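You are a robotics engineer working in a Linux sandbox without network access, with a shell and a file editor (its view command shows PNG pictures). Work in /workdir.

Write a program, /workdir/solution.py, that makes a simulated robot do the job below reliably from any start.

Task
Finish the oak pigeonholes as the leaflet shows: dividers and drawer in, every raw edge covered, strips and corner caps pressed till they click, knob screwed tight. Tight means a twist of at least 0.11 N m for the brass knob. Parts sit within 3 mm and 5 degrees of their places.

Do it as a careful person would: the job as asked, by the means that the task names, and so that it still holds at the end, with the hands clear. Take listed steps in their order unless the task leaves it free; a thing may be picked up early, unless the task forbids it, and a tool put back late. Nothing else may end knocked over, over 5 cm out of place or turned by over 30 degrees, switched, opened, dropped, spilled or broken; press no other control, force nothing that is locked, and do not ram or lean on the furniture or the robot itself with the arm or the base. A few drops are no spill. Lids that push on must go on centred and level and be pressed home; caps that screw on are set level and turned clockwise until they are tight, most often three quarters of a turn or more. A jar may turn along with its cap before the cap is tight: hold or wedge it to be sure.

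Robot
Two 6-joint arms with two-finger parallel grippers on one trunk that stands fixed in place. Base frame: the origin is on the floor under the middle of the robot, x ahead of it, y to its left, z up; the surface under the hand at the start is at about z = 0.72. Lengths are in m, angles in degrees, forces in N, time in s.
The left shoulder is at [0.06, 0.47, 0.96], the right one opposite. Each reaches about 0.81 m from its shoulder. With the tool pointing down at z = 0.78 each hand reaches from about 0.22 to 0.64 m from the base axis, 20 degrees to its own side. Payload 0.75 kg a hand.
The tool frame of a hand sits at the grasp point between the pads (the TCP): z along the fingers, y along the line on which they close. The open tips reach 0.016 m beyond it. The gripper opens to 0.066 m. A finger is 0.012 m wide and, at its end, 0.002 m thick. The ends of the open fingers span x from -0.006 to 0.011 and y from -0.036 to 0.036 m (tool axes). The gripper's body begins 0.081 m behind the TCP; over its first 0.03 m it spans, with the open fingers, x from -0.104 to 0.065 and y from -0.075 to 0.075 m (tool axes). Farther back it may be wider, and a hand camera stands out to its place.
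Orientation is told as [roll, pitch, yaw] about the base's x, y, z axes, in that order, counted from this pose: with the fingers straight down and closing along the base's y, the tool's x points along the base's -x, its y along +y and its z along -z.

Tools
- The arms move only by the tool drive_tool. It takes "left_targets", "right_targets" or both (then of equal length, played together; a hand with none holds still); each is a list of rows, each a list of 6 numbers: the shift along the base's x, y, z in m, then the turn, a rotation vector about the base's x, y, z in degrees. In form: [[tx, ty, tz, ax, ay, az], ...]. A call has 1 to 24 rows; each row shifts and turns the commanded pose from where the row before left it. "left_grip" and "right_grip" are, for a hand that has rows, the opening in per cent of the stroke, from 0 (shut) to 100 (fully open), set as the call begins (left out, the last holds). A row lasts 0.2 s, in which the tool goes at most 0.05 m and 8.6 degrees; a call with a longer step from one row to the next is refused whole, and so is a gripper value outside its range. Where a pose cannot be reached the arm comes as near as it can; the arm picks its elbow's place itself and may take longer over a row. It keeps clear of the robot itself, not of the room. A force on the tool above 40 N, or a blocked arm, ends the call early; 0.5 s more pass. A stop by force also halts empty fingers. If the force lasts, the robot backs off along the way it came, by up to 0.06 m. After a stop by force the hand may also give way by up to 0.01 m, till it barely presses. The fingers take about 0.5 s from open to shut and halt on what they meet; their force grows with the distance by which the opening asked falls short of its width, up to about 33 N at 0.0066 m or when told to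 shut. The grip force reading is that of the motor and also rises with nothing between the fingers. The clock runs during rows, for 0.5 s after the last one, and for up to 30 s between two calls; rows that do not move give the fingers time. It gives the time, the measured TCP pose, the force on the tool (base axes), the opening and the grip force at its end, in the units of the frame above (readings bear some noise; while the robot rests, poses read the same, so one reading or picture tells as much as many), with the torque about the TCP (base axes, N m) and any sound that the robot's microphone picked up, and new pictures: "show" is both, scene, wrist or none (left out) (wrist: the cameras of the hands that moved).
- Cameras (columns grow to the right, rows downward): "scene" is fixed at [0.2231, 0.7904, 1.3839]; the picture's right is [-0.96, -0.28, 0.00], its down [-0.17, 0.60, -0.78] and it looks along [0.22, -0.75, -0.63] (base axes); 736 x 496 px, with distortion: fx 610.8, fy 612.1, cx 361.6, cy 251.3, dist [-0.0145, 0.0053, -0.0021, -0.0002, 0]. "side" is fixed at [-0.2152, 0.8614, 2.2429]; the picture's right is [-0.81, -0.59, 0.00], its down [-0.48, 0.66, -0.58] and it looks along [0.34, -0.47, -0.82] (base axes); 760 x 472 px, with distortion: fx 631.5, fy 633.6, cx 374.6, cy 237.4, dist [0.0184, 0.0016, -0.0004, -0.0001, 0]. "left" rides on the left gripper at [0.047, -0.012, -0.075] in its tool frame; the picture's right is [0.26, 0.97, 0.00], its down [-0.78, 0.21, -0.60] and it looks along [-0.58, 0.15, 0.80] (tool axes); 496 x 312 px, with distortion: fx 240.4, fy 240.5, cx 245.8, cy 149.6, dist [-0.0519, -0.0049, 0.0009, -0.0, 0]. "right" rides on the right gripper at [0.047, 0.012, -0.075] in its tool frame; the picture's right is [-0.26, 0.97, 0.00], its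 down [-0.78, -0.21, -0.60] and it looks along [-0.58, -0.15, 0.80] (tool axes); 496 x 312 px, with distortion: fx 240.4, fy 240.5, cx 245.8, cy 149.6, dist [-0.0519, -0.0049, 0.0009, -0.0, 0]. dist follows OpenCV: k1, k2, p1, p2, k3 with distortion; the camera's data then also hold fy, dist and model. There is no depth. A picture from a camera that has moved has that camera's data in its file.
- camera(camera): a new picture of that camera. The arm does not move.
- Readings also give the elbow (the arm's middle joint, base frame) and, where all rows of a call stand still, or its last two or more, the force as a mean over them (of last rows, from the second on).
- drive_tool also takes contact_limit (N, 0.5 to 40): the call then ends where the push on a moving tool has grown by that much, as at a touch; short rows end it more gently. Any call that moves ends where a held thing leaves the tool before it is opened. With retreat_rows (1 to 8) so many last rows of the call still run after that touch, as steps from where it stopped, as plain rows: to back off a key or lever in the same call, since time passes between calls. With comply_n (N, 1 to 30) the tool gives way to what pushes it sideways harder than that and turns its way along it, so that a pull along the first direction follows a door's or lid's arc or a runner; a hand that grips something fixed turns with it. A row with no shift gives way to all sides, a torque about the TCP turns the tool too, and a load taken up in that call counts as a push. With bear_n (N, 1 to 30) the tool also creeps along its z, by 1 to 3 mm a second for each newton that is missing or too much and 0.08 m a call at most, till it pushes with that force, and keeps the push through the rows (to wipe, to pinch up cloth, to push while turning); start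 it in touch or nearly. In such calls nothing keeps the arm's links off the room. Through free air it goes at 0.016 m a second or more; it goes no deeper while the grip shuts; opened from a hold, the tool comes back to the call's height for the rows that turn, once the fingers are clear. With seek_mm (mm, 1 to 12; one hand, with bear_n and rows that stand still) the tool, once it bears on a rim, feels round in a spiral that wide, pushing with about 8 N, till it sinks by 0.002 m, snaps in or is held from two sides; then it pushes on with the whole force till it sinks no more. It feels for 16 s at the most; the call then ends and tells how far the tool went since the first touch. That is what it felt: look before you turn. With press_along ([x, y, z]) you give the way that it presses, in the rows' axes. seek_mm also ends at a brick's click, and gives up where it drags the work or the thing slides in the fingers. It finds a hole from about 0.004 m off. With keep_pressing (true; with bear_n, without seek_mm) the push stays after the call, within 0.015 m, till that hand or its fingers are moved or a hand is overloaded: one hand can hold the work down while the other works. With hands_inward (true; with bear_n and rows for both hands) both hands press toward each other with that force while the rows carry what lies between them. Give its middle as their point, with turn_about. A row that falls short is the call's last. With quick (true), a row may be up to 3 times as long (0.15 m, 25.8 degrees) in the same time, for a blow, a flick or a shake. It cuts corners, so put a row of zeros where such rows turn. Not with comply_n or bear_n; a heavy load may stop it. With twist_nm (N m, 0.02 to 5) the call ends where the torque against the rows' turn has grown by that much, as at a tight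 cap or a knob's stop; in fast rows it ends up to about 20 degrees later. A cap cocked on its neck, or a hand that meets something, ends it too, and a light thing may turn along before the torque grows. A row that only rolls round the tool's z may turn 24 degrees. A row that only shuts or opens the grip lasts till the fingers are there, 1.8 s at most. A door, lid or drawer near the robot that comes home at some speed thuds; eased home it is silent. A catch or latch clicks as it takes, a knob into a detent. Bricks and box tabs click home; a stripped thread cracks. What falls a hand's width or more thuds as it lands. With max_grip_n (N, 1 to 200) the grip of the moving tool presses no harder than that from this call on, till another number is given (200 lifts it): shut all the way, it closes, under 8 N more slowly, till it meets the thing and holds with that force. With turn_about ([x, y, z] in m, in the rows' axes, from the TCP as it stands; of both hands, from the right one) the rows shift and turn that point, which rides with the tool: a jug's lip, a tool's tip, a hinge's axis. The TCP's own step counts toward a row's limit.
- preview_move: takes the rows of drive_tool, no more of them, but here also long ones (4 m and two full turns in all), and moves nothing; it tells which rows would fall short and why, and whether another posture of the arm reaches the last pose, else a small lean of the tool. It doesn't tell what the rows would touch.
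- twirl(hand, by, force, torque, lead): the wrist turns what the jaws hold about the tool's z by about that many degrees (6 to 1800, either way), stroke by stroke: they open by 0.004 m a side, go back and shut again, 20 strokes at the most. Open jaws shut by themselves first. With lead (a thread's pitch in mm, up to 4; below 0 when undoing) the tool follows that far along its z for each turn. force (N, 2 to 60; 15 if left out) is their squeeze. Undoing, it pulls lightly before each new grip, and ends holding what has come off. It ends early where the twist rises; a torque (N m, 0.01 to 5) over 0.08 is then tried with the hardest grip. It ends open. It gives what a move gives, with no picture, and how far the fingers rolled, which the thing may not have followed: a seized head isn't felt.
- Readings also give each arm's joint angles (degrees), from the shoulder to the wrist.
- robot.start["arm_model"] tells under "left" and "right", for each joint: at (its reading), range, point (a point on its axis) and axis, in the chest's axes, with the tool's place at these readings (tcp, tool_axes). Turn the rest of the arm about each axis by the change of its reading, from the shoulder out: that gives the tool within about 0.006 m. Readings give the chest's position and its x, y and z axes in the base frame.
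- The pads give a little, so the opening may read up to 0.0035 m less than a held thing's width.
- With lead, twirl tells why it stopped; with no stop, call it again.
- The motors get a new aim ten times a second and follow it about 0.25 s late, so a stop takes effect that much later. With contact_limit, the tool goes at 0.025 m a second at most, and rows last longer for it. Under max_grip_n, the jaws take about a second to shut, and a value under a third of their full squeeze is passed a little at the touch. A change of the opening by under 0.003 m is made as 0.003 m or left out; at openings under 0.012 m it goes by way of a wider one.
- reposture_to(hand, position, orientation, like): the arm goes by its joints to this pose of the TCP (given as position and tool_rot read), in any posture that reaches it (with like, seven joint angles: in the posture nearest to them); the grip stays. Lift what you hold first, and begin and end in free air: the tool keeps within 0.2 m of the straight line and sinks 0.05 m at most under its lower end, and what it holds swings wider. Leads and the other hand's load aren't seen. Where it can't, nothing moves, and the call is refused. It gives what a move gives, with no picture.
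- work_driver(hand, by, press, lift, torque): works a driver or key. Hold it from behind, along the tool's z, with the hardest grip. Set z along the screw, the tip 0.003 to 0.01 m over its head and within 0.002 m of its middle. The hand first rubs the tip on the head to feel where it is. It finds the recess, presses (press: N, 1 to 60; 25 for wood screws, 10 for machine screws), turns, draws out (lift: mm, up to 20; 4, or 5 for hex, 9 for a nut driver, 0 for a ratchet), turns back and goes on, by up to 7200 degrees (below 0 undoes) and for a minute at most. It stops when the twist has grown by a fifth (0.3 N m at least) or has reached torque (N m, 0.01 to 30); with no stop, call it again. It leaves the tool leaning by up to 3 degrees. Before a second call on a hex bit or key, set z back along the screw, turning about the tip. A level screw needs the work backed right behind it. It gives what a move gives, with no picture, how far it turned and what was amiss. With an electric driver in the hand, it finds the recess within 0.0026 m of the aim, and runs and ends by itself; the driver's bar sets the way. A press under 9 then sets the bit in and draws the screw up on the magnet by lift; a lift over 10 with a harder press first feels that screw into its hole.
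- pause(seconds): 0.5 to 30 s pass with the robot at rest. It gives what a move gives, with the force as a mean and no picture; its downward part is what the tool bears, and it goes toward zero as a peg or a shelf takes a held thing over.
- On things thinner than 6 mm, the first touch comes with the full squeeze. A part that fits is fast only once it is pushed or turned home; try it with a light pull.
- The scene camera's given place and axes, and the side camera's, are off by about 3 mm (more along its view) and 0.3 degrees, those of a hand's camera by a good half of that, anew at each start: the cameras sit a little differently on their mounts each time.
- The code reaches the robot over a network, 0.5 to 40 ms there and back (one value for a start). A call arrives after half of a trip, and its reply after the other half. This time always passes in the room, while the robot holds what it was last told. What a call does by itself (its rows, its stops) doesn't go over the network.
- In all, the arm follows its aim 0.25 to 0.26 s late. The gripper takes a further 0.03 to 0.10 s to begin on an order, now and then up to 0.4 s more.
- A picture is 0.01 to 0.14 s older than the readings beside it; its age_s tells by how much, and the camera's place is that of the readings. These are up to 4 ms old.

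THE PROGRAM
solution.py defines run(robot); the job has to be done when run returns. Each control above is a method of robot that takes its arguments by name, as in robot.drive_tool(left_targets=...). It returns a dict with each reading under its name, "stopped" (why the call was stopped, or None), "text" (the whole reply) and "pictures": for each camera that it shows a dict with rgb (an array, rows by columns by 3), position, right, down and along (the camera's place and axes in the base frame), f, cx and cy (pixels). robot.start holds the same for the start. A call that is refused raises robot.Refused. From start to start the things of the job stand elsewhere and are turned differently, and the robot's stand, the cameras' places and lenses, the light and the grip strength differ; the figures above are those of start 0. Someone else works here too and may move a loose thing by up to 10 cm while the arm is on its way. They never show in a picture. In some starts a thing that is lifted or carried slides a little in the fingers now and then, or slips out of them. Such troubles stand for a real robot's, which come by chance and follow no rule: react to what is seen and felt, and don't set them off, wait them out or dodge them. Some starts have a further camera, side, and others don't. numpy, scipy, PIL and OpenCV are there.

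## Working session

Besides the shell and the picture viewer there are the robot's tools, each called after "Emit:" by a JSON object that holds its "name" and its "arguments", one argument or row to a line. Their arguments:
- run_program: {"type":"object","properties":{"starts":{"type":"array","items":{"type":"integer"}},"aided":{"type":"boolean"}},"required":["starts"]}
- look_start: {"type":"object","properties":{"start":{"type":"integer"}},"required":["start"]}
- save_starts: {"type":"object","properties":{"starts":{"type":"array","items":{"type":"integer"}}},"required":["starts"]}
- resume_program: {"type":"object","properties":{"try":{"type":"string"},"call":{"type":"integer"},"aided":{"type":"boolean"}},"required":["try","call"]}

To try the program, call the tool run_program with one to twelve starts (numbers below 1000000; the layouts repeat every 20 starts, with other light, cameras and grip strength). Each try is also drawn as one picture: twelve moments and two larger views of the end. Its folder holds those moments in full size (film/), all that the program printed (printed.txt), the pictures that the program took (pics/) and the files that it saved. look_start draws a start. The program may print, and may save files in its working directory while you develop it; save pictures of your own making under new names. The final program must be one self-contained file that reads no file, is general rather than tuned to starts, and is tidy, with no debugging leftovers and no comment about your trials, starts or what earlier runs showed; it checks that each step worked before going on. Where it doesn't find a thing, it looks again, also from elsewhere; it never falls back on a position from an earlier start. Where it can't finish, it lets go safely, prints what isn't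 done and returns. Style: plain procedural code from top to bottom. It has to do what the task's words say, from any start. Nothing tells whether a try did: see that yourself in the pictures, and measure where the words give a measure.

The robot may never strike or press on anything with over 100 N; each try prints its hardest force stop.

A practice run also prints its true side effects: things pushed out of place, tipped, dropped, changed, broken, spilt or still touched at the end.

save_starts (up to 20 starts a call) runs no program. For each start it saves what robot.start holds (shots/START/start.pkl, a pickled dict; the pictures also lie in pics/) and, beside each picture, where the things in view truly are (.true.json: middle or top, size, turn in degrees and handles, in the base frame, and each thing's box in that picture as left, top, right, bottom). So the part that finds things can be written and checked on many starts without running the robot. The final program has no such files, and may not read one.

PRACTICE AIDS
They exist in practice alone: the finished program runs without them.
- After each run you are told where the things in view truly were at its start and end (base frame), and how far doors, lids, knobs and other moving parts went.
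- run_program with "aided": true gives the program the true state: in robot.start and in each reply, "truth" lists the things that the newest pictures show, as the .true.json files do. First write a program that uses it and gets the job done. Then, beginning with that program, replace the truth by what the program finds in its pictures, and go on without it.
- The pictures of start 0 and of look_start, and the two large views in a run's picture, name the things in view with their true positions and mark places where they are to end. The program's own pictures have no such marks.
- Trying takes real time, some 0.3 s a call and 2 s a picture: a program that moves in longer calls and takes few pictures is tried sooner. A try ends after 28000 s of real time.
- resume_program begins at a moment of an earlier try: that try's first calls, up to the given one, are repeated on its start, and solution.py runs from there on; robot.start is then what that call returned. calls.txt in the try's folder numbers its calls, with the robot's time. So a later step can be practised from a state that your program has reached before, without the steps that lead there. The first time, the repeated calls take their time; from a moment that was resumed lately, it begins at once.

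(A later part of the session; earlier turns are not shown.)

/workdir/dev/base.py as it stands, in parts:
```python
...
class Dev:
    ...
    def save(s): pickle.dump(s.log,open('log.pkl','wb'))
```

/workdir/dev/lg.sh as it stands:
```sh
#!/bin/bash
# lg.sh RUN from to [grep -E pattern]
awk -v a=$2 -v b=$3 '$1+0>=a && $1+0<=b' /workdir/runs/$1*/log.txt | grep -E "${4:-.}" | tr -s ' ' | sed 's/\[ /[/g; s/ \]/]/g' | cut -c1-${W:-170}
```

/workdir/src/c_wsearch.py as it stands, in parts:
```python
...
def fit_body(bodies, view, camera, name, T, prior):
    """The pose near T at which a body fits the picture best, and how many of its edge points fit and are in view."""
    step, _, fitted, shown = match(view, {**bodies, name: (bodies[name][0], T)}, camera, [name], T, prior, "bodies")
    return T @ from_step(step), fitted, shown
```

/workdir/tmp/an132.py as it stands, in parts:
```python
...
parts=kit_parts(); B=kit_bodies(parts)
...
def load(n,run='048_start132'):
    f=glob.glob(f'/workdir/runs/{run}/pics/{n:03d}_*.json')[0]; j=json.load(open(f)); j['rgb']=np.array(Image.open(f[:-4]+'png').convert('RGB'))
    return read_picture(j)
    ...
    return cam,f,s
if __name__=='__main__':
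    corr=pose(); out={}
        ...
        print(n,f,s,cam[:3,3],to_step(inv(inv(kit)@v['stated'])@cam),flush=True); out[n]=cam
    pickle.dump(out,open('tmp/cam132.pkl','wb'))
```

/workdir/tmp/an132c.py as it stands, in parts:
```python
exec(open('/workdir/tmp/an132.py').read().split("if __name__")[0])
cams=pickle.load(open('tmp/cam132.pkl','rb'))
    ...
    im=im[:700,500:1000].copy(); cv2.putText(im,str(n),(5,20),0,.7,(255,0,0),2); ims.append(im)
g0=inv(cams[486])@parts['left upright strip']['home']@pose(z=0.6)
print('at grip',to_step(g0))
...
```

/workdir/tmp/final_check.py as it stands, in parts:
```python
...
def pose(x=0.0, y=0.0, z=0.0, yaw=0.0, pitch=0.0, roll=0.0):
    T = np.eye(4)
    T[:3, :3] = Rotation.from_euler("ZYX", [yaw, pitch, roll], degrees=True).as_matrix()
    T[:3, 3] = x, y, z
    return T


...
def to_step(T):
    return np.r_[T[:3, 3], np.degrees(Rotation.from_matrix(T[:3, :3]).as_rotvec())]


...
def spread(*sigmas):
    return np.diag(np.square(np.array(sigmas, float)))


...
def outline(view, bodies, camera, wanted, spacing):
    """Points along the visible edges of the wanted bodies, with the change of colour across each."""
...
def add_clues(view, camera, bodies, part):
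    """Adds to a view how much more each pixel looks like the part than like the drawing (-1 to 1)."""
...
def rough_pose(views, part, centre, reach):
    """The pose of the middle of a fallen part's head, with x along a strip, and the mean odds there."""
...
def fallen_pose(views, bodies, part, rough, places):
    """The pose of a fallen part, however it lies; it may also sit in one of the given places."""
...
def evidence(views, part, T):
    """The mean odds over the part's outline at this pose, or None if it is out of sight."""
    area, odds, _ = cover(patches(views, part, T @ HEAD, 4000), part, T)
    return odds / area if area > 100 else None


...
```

View /workdir/pics/sheet.png

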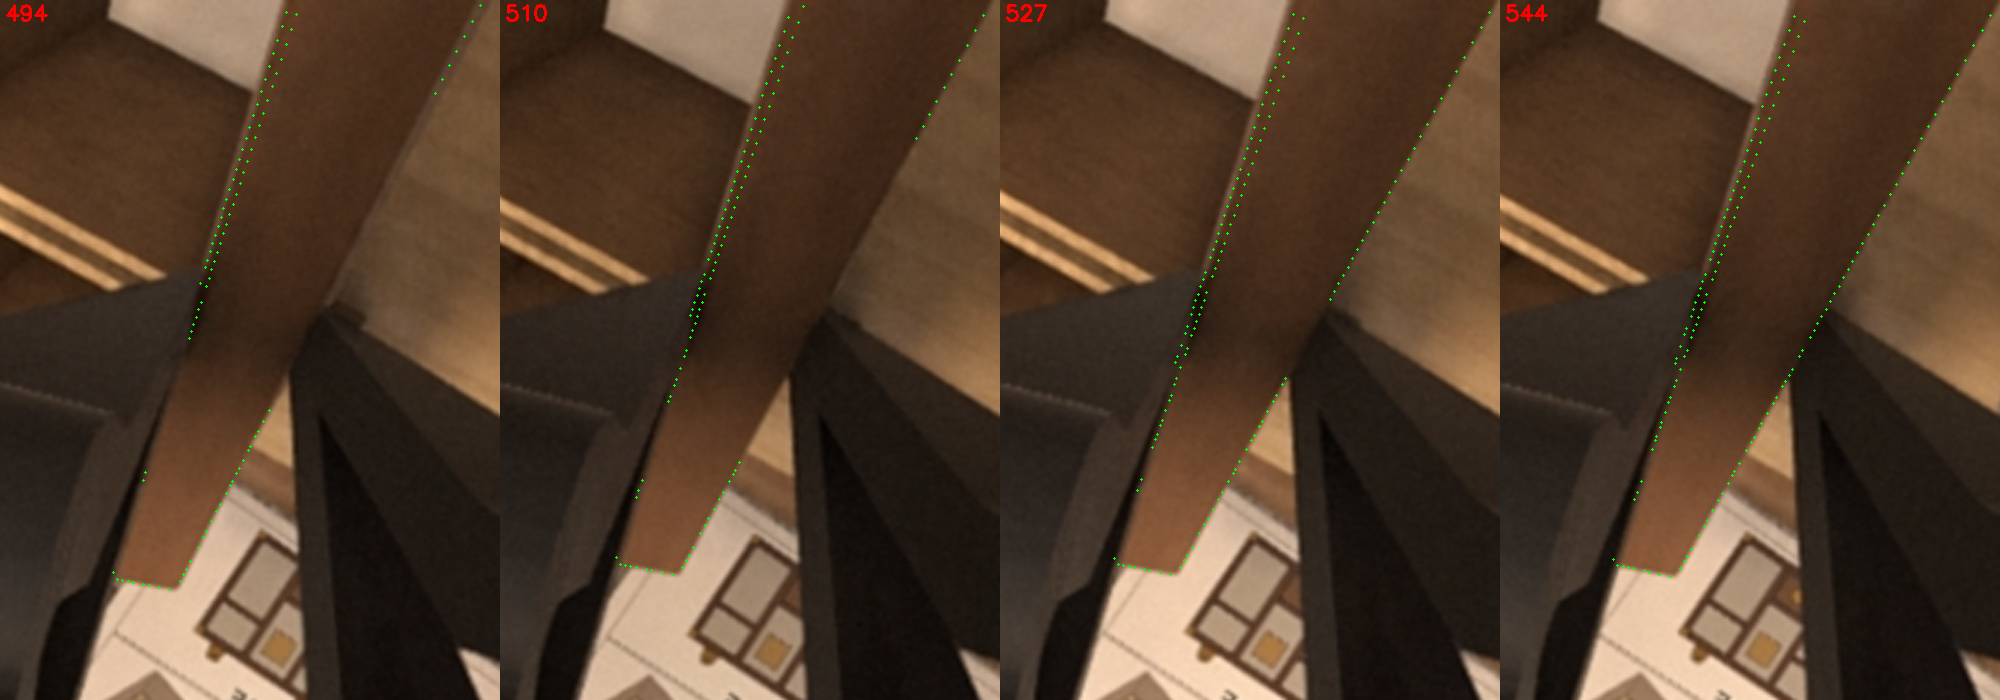

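```bash
cd /workdir; grep -n "PLAN left wall strip\|LAY DOWN\|CHECK.*left wall" runs/043_start104/log.txt | cut -c1-140; a=$(grep "PLAN left wall strip left" runs/043_start104/log.txt | head -1 | cut -d' ' -f1); W=190 dev/lg.sh 043_start104 $a $((a+62)) "held|guide|rocked|grip|see|PLAN|hand |press"
```

```text
552:395 PLAN left wall strip right 5.88 [-7.48  0.   -2.96] [ 0.57  0.   -0.82] ('right', False)
583:419 == CHECK staged left wall strip clock 717.0 real 2253 cpu 74
584:419 PLAN left wall strip left 0.64 [-7.48  0.   -4.85] [ 0.26  0.   -0.97] ('left', True)
786:578 LAY DOWN left wall strip [ 50.   314.    14.    -0.09   0.02 -30.  ]
822:609 == CHECK found left wall strip clock 1066.0 real 3249 cpu 108
823:609 == CHECK staged left wall strip clock 1066.0 real 3249 cpu 108
824:609 PLAN left wall strip left 0.1 [ 0.   0.  -6.4] [ 0.  0. -1.] ('left', True)
856:636 == CHECK left wall strip clock 1122.5 real 3352 cpu 111
419 PLAN left wall strip left 0.64 [-7.48 0. -4.85] [0.26 0. -0.97] ('left', True)
422 hand left [-0.59 0.13 0.19 0.15 0.01 0.] 667 731 
422 see left wall strip [-0. 0.01 0. 0. -0. 0.18] 40 42
422 see drawer [0.05 -0.9 -0.01 -0.03 0.03 0.79] 73 82
424 hand left [0.32 0.04 -0.3 0.04 -0.02 -0.04] 650 702 
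424 see left wall strip [-0. -0. -0. -0. -0. 0.06] 46 47
424 see drawer [-0.02 0.07 -0.01 -0.01 -0. -0.12] 55 62
426 hand left [0.04 -0.39 0.06 -0.08 -0.02 0.02] 590 652 
429 grip left wall strip 15.4 of 16 [-1.14 0.88 -4.77 0.24 0.37 0.23]
433 hand left [-2.4 -0.16 0.29 0.04 0.24 0.03] 348 387 
433 held [0.02 -0.11 0.03 -0.66 -0.03 -0.7] 36 44 | far [0.08 -0.07 0.36 -0.3 -0.49 -0.66] 37 46 
435 hand left [0.23 0.25 -0.75 -0.06 -0.02 -0.06] 347 373 
435 held [-0.09 0.26 -0.2 0.17 -0.03 -0.65] 24 49 | far [-0.61 -0.17 -2.24 -0.26 -1.26 -0.25] 31 49 
437 guide [-7. -2.2 -2. 1. 1.] [-6.04 3.14 2.1 -19.78 2.47 0.4] [-1.7, 1.9, 5.9]
438 guide [-7. 1. -3.8 1. 1.] [-5.72 4.2 1.81 -19.87 2.42 0.07] [-0.1, -1.7, 7.8]
439 guide [-7. 0.5 -5.6 1. 0.] [-5.21 0.56 -0.66 0.23 2.64 -0.24] [-2.9, 3.4, 6.4]
440 guide [-7. -1.2 -5.6 1. 0.] [-5.21 0.3 -0.67 0.32 2.64 -0.12] [-3.6, 8.0, 6.6]
441 guide [2. 0.3 -5.6 0.8 0.] [0.62 0.03 -2.38 0.22 2.54 -0.24] [-11.0, 6.7, 7.4]
442 guide [1.5 0. -5.4 0. 0.] [0.33 -0.11 -1.87 0.08 0.36 -0.1] [-0.7, -2.1, 6.5]
443 guide [1. 2.3 -5.4] [0.18 0.06 -1.8 -0.14 -0.03 -0.24] [-0.9, -4.4, 2.7]
444 guide [1. -2.3 -5.4] [0.43 -0.15 -2.08 0.36 0.24 -0.02] [-9.1, 10.9, 12.0]
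444 rocked left wall strip 0.09 [0.37 -0.07 -0.02] 2.08
445 guide [1. 2.3 -5.4] [0.21 -0.03 -1.77 -0.34 -0.22 -0.18] [0.9, -5.9, 4.0]
446 guide [1. -2.3 -5.4] [0.42 -0.22 -2. 0.46 0.24 -0.] [-9.5, 10.6, 10.9]
446 rocked left wall strip -0.01 [0.37 -0.11 -0.] 2.0
447 guide [1. 2.3 -5.4] [0.21 -0.1 -1.79 -0.25 -0.23 -0.16] [1.2, -5.1, 4.2]
448 guide [1. -2.3 -5.4] [0.51 -0.28 -2.02 0.65 0.23 0.05] [-10.9, 12.4, 12.5]
448 rocked left wall strip -0.04 [0.46 -0.12 0.05] 2.02
449 guide [0. 0. 15.] [-0.32 -0.16 14.72 0.16 0.26 -0.1] [0.1, -0.6, -2.4]
451 hand left [-0.29 0.1 -0.84 -0.07 0.15 -0.07] 356 363 
451 held [-0.1 -0.12 -0.05 -0.36 -0.09 -0.37] 45 45 | far [0.02 -0.05 0.28 -0.12 -0.34 -0.36] 46 47 
453 guide [-8.2 -2.8 -2. 1. 1.] [-6.88 3.3 2.74 -19.96 2.51 0.33] [-0.4, 2.6, 10.4]
454 guide [-8.2 1. -3.8 1. 1.] [-6.44 3.62 2.66 -20.25 2.38 0.44] [-0.6, -0.8, 9.0]
455 guide [-8.2 0.5 -5.6 1. 0.] [-6.62 0.6 -0.44 0.14 2.59 -0.15] [-3.2, 3.7, 6.8]
456 guide [-8.2 -1.2 -5.6 1. 0.] [-6.24 0.15 -0.67 0.24 2.69 0.07] [-3.6, 6.0, 5.4]
457 guide [2. 0.3 -5.6 0.8 0.] [0.91 0.08 -2.38 0.13 2.48 -0.15] [-10.4, 5.5, 6.0]
458 guide [1.5 0. -5.4 0. 0.] [0.65 -0.15 -1.74 0.18 -0.01 -0.05] [-0.1, -2.3, 4.8]
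459 guide [1. 2.3 -5.4] [0.59 0.2 -1.5 -0.03 -0.2 -0.3] [2.3, -6.3, 2.8]
460 guide [1. -2.3 -5.4] [0.75 -0.61 -1.86 0.27 -0.01 0.07] [-8.2, 9.1, 10.9]
460 rocked left wall strip 0.74 [0.75 -0.55 0.07] 1.86
461 guide [1. 2.3 -5.4] [0.32 0.16 -1.57 -0.24 -0.39 -0.45] [1.4, -6.0, 3.0]
462 guide [1. -2.3 -5.4] [0.85 -0.68 -1.99 0.37 -0.01 0.19] [-8.1, 9.4, 10.4]
462 rocked left wall strip 0.69 [0.85 -0.59 0.19] 1.99
463 guide [1. 2.3 -5.4] [0.33 -0.01 -1.7 -0.24 -0.39 -0.35] [2.2, -6.3, 2.5]
464 guide [1. -2.3 -5.4] [0.65 -0.67 -1.82 0.37 0.09 0.18] [-9.6, 11.7, 11.1]
464 rocked left wall strip 0.51 [0.63 -0.58 0.18] 1.82
465 guide [0. 0. 15.] [-0.31 0.17 15.08 0.17 0.2 0.1] [0.4, -1.0, -3.5]
467 hand left [-0.22 -0.24 -0.32 -0.01 0.05 0.] 323 340 
467 held [-0.07 0.04 -0.07 -0.05 -0.05 -0.33] 19 45 | far [-0.04 0.02 -0.21 -0.03 -0.02 -0.33] 19 45 
469 guide [-6.2 -1.4 -2. 1. 1.] [-6.68 3.96 1.19 -19.89 2.91 0.41] [-0.5, 1.4, 5.2]
470 guide [-6.2 1. -3.8 1. 1.] [-6.32 4.23 1.06 -20.07 2.55 0.11] [-0.7, -1.8, 10.2]
471 guide [-6.2 0.5 -5.6 1. 0.] [-5.71 0.7 -0.98 0.02 2.44 -0.24] [-3.8, 3.9, 7.0]
472 guide [-6.2 -1.2 -5.6 1. 0.] [-5.38 -0.13 -1.18 0.24 2.93 0.09] [-5.3, 6.7, 6.8]
473 guide [2. 0.3 -5.6 0.8 0.] [1.01 -0.6 -2.52 0.31 2.31 -0.28] [-10.0, 6.1, 5.9]
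474 guide [1.5 0. -5.4 0. 0.] [0.79 -0.38 -1.84 -0.22 -0.15 -0.12] [0.3, -2.4, 4.7]
475 guide [1. 2.3 -5.4] [0.54 0.45 -1.78 -0.43 -0.44 -0.46] [3.9, -6.6, 2.7]
476 guide [1. -2.3 -5.4] [0.96 -0.29 -2. 0.18 0.04 0.17] [-8.4, 10.5, 11.6]
476 rocked left wall strip 0.59 [0.95 -0.25 0.17] 2.0
477 guide [1. 2.3 -5.4] [0.63 -0.03 -1.71 -0.24 -0.35 -0.51] [2.1, -5.1, 1.6]
478 guide [1. -2.3 -5.4] [0.96 -0.58 -2.21 0.17 0.04 0.17] [-7.7, 9.3, 10.0]
478 rocked left wall strip 0.45 [0.95 -0.54 0.17] 2.21
479 guide [1. 2.3 -5.4] [0.65 0.18 -1.8 -0.34 -0.45 -0.44] [2.3, -6.2, 2.7]
480 guide [1. -2.3 -5.4] [0.8 -0.39 -2.08 0.07 -0.15 0.15] [-8.3, 9.9, 10.9]
480 rocked left wall strip 0.47 [0.83 -0.37 0.15] 2.08
481 guide [0. 0. 15.] [-0.89 0.31 14.71 0.07 0.15 -0.18] [0.3, -0.2, -2.9]
```

```bash
cd /workdir; for r in 102 103 105 106 107 108 109 110 111 112 113; do a=$(grep "PLAN left wall strip left" runs/043_start$r/log.txt | head -1 | cut -d' ' -f1); echo == $r; W=150 dev/lg.sh 043_start$r $a $((a+26)) "held|guide|rocked|grip|press" | grep -E "held|guide \[(2\.|1\.5)|rocked|grip|pressed" | cut -d'|' -f1; done
```

```text
== 102
446 grip left wall strip 14.8 of 16 [-0.7 -0.65 -1.21 0.04 0.22 0.06]
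449 held [0.16 -0.02 0.14 0.18 0.1 0.29] 45 50 
451 held [0.17 -0.04 0.15 0.2 0.1 0.3] 46 49 
457 guide [2. 0.3 -5.6 0.8 0.] [0.11 0.05 -4.49 0.12 2.39 -0.3] [-6.0, 1.5, 2.6]
458 guide [1.5 0. -5.4 0. 0.] [0.08 -0.16 -5.02 0.11 0.24 -0.11] [1.9, -3.9, 4.3]
460 rocked left wall strip 0.69 [-0.05 -0.5 -0.12] 5.3
== 103
438 grip left wall strip 14.9 of 16 [-1.65 0.02 -0.55 0.28 0.53 0.15]
441 held [0. -0.05 0.02 0.2 0. 0.23] 18 45 
443 held [0.1 0.02 0.08 0.01 0.07 0.22] 25 27 
449 guide [2. 0.3 -5.6 0.8 0.] [0.52 -0.29 -5.44 0.22 2.68 -0.19] [-6.3, 3.2, 3.3]
450 guide [1.5 0. -5.4 0. 0.] [0.19 -0.33 -5.7 0.01 0.29 0.04] [2.3, -4.3, 1.3]
452 rocked left wall strip 0.1 [0.36 0.03 0.2] 5.75
455 pressed left wall strip True [-0.05 0.3 0.54] 6.52
== 105
460 grip left wall strip 15.0 of 16 [-0.8 0.49 -0.04 -0.36 0.08 -0.36]
463 held [-0.02 -0.03 -0.01 -0.13 -0.02 0.02] 21 51 
465 held [-0.01 -0.07 0.03 -0. -0. 0.11] 48 49 
471 guide [2. 0.3 -5.6 0.8 0.] [0.7 -0.1 -5.39 0.27 2.68 -0.08] [-7.6, 3.3, 3.4]
472 guide [1.5 0. -5.4 0. 0.] [0.56 -0.33 -5.35 0.18 0.6 0.13] [1.5, -2.1, 2.8]
474 rocked left wall strip 0.71 [0.41 -0.17 0.32] 5.76
477 pressed left wall strip True [0.11 -0.49 0.12] 7.33
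== 106
478 grip left wall strip 14.8 of 16 [-0.78 0.18 -1.19 0.15 0.47 -0.11]
481 held [-0.02 0.32 0. -0.04 -0.02 0.3] 27 65 
483 held [-0.01 0.14 0.07 -0.21 -0.07 0.3] 54 56 
489 guide [2. 0.3 -5.6 0.8 0.] [0.64 0.1 -5.55 0.23 2.57 -0.21] [-8.7, 5.0, 3.3]
490 guide [1.5 0. -5.4 0. 0.] [0.26 -0.03 -5.67 0.05 0.37 -0.12] [3.1, -4.7, 0.3]
492 rocked left wall strip 0.66 [0.25 -0.25 -0.28] 5.76
495 pressed left wall strip True [-0.33 0.18 -0.08] 6.06
== 107
476 grip left wall strip 14.8 of 16 [-0.36 -0.46 -0.58 0.02 -0.27 -0.02]
479 held [-0.04 0.48 0. -0.01 -0.04 0.62] 41 69 
481 held [0. 0.24 0.11 -0.32 -0.09 0.37] 39 42 
487 guide [2. 0.3 -5.6 0.8 0.] [0.32 -0. -5.25 0.34 2.55 -0.26] [-8.3, 3.1, 4.9]
488 guide [1.5 0. -5.4 0. 0.] [0.04 -0.12 -5.12 -0.13 0.47 -0.12] [2.7, -4.2, 2.2]
490 rocked left wall strip 0.78 [0.19 -0.32 0.] 5.42
493 pressed left wall strip True [-0.23 0.01 0.19] 6.75
== 108
489 grip left wall strip 14.8 of 16 [0.7 -1.06 -0.11 -0.15 -0.02 0.22]
492 held [-0.01 0.23 -0.01 0.28 0.02 0.83] 34 63 
494 held [0.04 0.02 0.14 -0.14 -0.05 0.53] 38 40 
500 guide [2. 0.3 -5.6 0.8 0.] [0.8 0.32 -5.37 0.14 2.6 -0.25] [-7.8, 3.5, 4.8]
501 guide [1.5 0. -5.4 0. 0.] [0.66 0.1 -5.79 -0.07 0.26 -0.05] [0.3, -2.0, 2.9]
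503 rocked left wall strip 0.63 [0.83 0. 0.03] 5.89
505 pressed left wall strip True [0.23 0.05 0.21] 7.12
== 109
472 grip left wall strip 14.9 of 16 [-0.06 0.07 -0.62 0.12 -0.09 -0.1]
475 held [0.05 0.26 0.08 -0.01 0.03 0.42] 36 61 
477 held [0.01 0.26 -0.15 0.63 0.15 0.16] 43 64 
483 guide [2. 0.3 -5.6 0.8 0.] [0.46 -0.11 -5.01 0.05 2.57 -0.27] [-6.0, 1.5, 4.8]
484 guide [1.5 0. -5.4 0. 0.] [0.54 0.04 -4.88 -0.42 0.35 -0.] [3.5, -4.5, 0.7]
486 rocked left wall strip 0.54 [0.41 -0.01 -0.1] 5.28
489 pressed left wall strip True [-0.16 0.41 0.13] 6.38
== 110
474 grip left wall strip 14.8 of 16 [-0.63 -0.21 -0.5 0.06 -0.25 0.12]
477 held [0.13 -0.08 0.13 0.04 0.07 0.24] 21 48 
479 held [0.12 -0.08 0.12 0.04 0.07 0.34] 46 49 
485 guide [2. 0.3 -5.6 0.8 0.] [1.15 -0.26 -3.93 0.25 2.23 -0.59] [-5.7, 2.6, 2.3]
486 guide [1.5 0. -5.4 0. 0.] [0.82 -0.4 -4.43 0.11 0.04 -0.13] [4.1, -4.7, 0.8]
488 rocked left wall strip 0.48 [0.83 -0.53 -0.11] 4.83
491 pressed left wall strip True [0.37 -0.46 -0.14] 6.03
== 111
448 grip left wall strip 15.0 of 16 [0.63 -0.02 0.08 0.03 0.01 0.09]
451 held [0.18 0.25 0.18 -0.06 0.08 0.52] 46 61 
453 held [0.13 0.21 0.09 0.25 0.09 0.66] 18 20 
459 guide [2. 0.3 -5.6 0.8 0.] [0.22 -0.19 -4.93 0.23 2.5 -0.26] [-7.6, 4.0, 1.8]
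460 guide [1.5 0. -5.4 0. 0.] [0.1 -0.22 -6.57 0.19 0.23 0.] [2.5, -5.2, 2.0]
462 rocked left wall strip 0.36 [0.14 -0.02 0.03] 6.59
466 pressed left wall strip True [-0.32 0.26 0.15] 7.78
== 112
456 grip left wall strip 14.8 of 16 [0.7 -0.37 -0.69 0.04 0.14 0.17]
459 held [0.37 0.28 0.57 -0.86 -0.09 0.66] 46 61 
461 held [0.19 0.49 0.13 0.01 0.13 0.41] 24 62 
467 guide [2. 0.3 -5.6 0.8 0.] [1.13 -0.15 -5.03 0.09 2.68 -0.09] [-5.8, 3.7, 3.5]
468 guide [1.5 0. -5.4 0. 0.] [0.93 0.07 -5.29 -0.04 0.2 0.06] [3.0, -3.9, 2.3]
470 rocked left wall strip 0.34 [1. -0.09 0.17] 5.3
473 pressed left wall strip True [0.57 0.5 0.32] 6.18
== 113
462 grip left wall strip 14.8 of 16 [1.08 0.07 -1.21 0.02 0. -0.]
465 held [0.04 0.11 0.03 0.05 0.02 0.29] 23 47 
467 held [0.05 0.14 0.15 -0.24 -0.06 0.41] 52 54 
473 guide [2. 0.3 -5.6 0.8 0.] [0.14 -0.42 -5.12 0.4 2.64 -0.24] [-9.8, 4.6, 4.1]
474 guide [1.5 0. -5.4 0. 0.] [-0.08 -0.25 -5.1 0.28 0.38 0.04] [2.2, -3.8, 2.5]
476 rocked left wall strip 0.66 [0.11 -0.34 0.14] 5.44
478 pressed left wall strip True [-0.01 0.38 0.24] 5.97
```

```bash
cd /workdir; cat > tmp/an132d.py <<'EOF'
exec(open('/workdir/tmp/an132.py').read().split("if __name__")[0])
cams=pickle.load(open('tmp/cam132.pkl','rb'))
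home=parts[S]['home']; ims=[]
def show(v,cam,T,n):
    im=cv2.resize(v['rgb'].astype(np.uint8),None,fx=3,fy=3,interpolation=cv2.INTER_CUBIC)
    e=outline(v,{**B,S:(shape,T)},cam,[S],3.0)
    for p in e['pixel']: cv2.circle(im,(int(3*p[0]+1),int(3*p[1]+1)),1,(0,255,0),-1)
    im=im[:750,500:1000].copy(); cv2.putText(im,str(n),(5,20),0,.7,(255,0,0),2); ims.append(im)
st=parts['left upright strip']['home']@pose(z=.6)
for n in (482,484,486):
    v=load(n)
    for nm,T0 in (('flat',st),('riding',st@pose(-3,0,4,0,2.4))):
        T,f,s=fit_body(B,v,cams[n],S,T0,spread(.7,.5,.5,.5,.2,.3))
        print(n,nm,f,s,to_step(T))
    if n>482: show(v,cams[n],st,n)
# final pose by the program's own method
arm=None
views=[add_clues(load(n),cams[n],B,parts[S]) for n in (573,579,581,583,586,589,593,595)]
rough=rough_pose(views,parts[S],(0,142),130)[0]
T=fallen_pose(views,B,parts[S],rough,[home]); print('fallen',to_step(T),evidence(views[1:],parts[S],T))
for n in (599,601):
    v=load(n); c=add_clues(v,cams[n],B,parts[S]); print(n,'odds',evidence([c],parts[S],T)); show(v,cams[n],T,n)
Image.fromarray(np.hstack(ims)).save('pics/sheet.png')
EOF
OMP_NUM_THREADS=1 python3 tmp/an132d.py
```

```text
482 flat 38 40 [-0.   47.6  98.62  0.   -0.02  0.27]
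482 riding 38 40 [ -3.01  46.89 102.48  -0.01   2.35   0.61]
484 flat 43 44 [-0.   47.66 98.64  0.01 -0.03  0.32]
484 riding 43 43 [ -3.01  46.73 102.41  -0.02   2.32   0.77]
486 flat 41 55 [-0.   47.81 98.63  0.03 -0.05  0.32]
486 riding 33 70 [ -3.02  47.8  102.37   0.08   2.42  -0.07]
fallen [  -1.12  141.86  102.8    -5.16   -0.67 -179.56] 0.46198720204632354
599 odds -0.052519432152856385
601 odds -0.11034541503069985
```

View /workdir/pics/sheet.png

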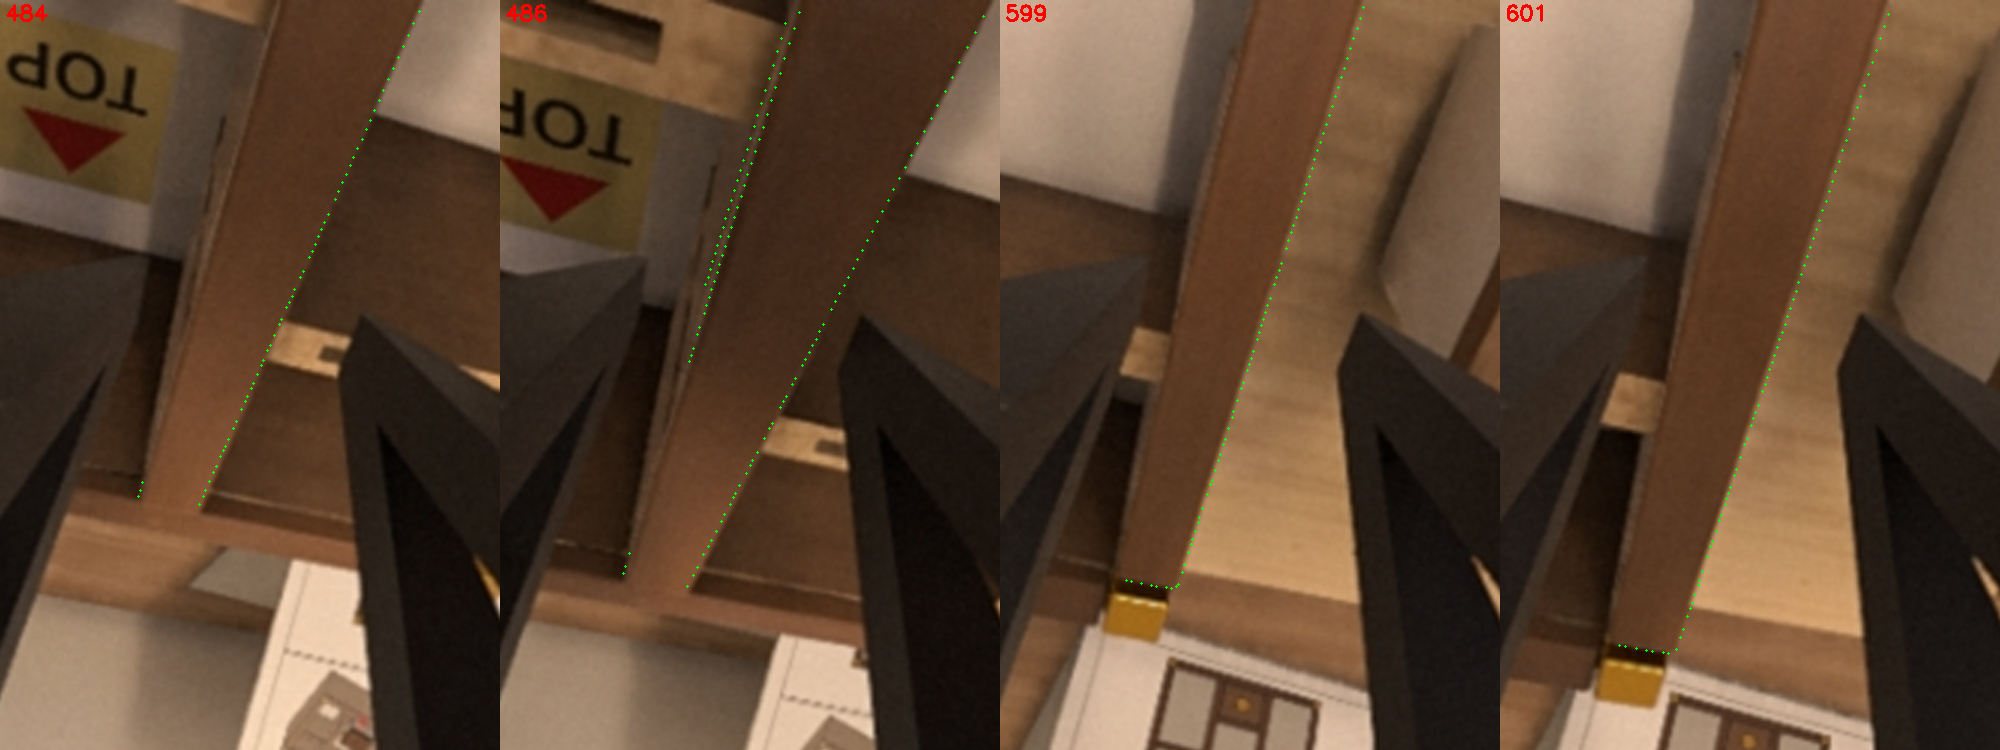

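```bash
cd /workdir && md5sum solution.py old/final_v2.py && ls runs | tail -15 && grep -n "def still_there" -A45 src/*.py
```

```text
b6a6e0ccb36639160871e6914cfb0e84  solution.py
b6a6e0ccb36639160871e6914cfb0e84  old/final_v2.py
047_start29
047_start69
047_start88
048_start126
048_start127
048_start128
048_start129
048_start130
048_start131
048_start132
048_start133
048_start134
048_start135
048_start136
048_start137
src/h_job.py:216:def still_there(cell, arm, name):
src/h_job.py-217-    """Looks whether the part, and the loose things about it, are where they were thought to be."""
src/h_job.py-218-    view = look(cell, arm)
src/h_job.py-219-    if not view and cell["parts"][name]["kind"] in SMALL:
src/h_job.py-220-        return True
src/h_job.py-221-    view = view or picture_from(cell, arm)
src/h_job.py-222-    for other in [name] + sorted(cell["loose"] - {name, *cell["searched"]}):
src/h_job.py-223-        if lies_fallen(cell, other):
src/h_job.py-224-            gone = not shows(cell, arm, view, cell["parts"][other], 0.0)
src/h_job.py-225-        else:
src/h_job.py-226-            gone = see_part(cell, arm, view, other, ASTRAY if other in cell["loose"] else IN_NEST) is False
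src/h_job.py-227-        if gone:
src/h_job.py-228-            search(cell, other)
src/h_job.py-229-            cell["searched"].append(other)
src/h_job.py-230-            return False
src/h_job.py-231-    return True
src/h_job.py-232-
src/h_job.py-233-
src/h_job.py-234-def grips(arm, plan, tolerance):
src/h_job.py-235-    """Whether the shut fingers are as far apart as the part is wide."""
src/h_job.py-236-    return abs(arm["width"] + PAD_GIVE - plan["width"]) < tolerance
src/h_job.py-237-
src/h_job.py-238-
src/h_job.py-239-def hold(cell, arm, part, plan, doubt):
src/h_job.py-240-    """Notes how the part sits in the shut fingers, which centre it and turn it square to their faces."""
src/h_job.py-241-    name = part["name"]
src/h_job.py-242-    off = to_step(pose(*-TIP) @ inv(tool_pose(arm)) @ cell["bodies"][name][1] @ inv(plan["grasp"]) @ pose(*TIP))
src/h_job.py-243-    arm["grasp"] = arm["grasped"] = pose(*TIP) @ from_step(off * (1, 0, 1, 0, 1, 0)) @ pose(*-TIP) @ plan["grasp"]
src/h_job.py-244-    arm["held"], arm["play"] = name, doubt ** 2 * spread(*GRASP_PLAY.get(part["kind"], GRASP_PLAY[None]))
src/h_job.py-245-    cell["loose"].discard(name)
src/h_job.py-246-    cell["searched"].clear()
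src/h_job.py-247-
src/h_job.py-248-
src/h_job.py-249-def take(cell, arm, part, plan):
src/h_job.py-250-    """Picks the part up; tells whether that worked."""
src/h_job.py-251-    name, fallen = part["name"], lies_fallen(cell, part["name"])
src/h_job.py-252-
src/h_job.py-253-    def above(height):
src/h_job.py-254-        T = cell["bodies"][name][1] @ inv(plan["grasp"])
src/h_job.py-255-        return pose(*height * np.cross(T[:3, 1], np.cross((0, 0, 1), T[:3, 1]))) @ T
src/h_job.py-256-
src/h_job.py-257-    high = above(plan["depth"] + 35)
src/h_job.py-258-    travel(cell, arm, raised(high, max(115 - apply(high, TIP)[2], 0)), grip=plan["opening"])
src/h_job.py-259-    for height, stride in ((plan["depth"] + 14, 15), (0, 7)):
src/h_job.py-260-        if not still_there(cell, arm, name):
src/h_job.py-261-            return False
```

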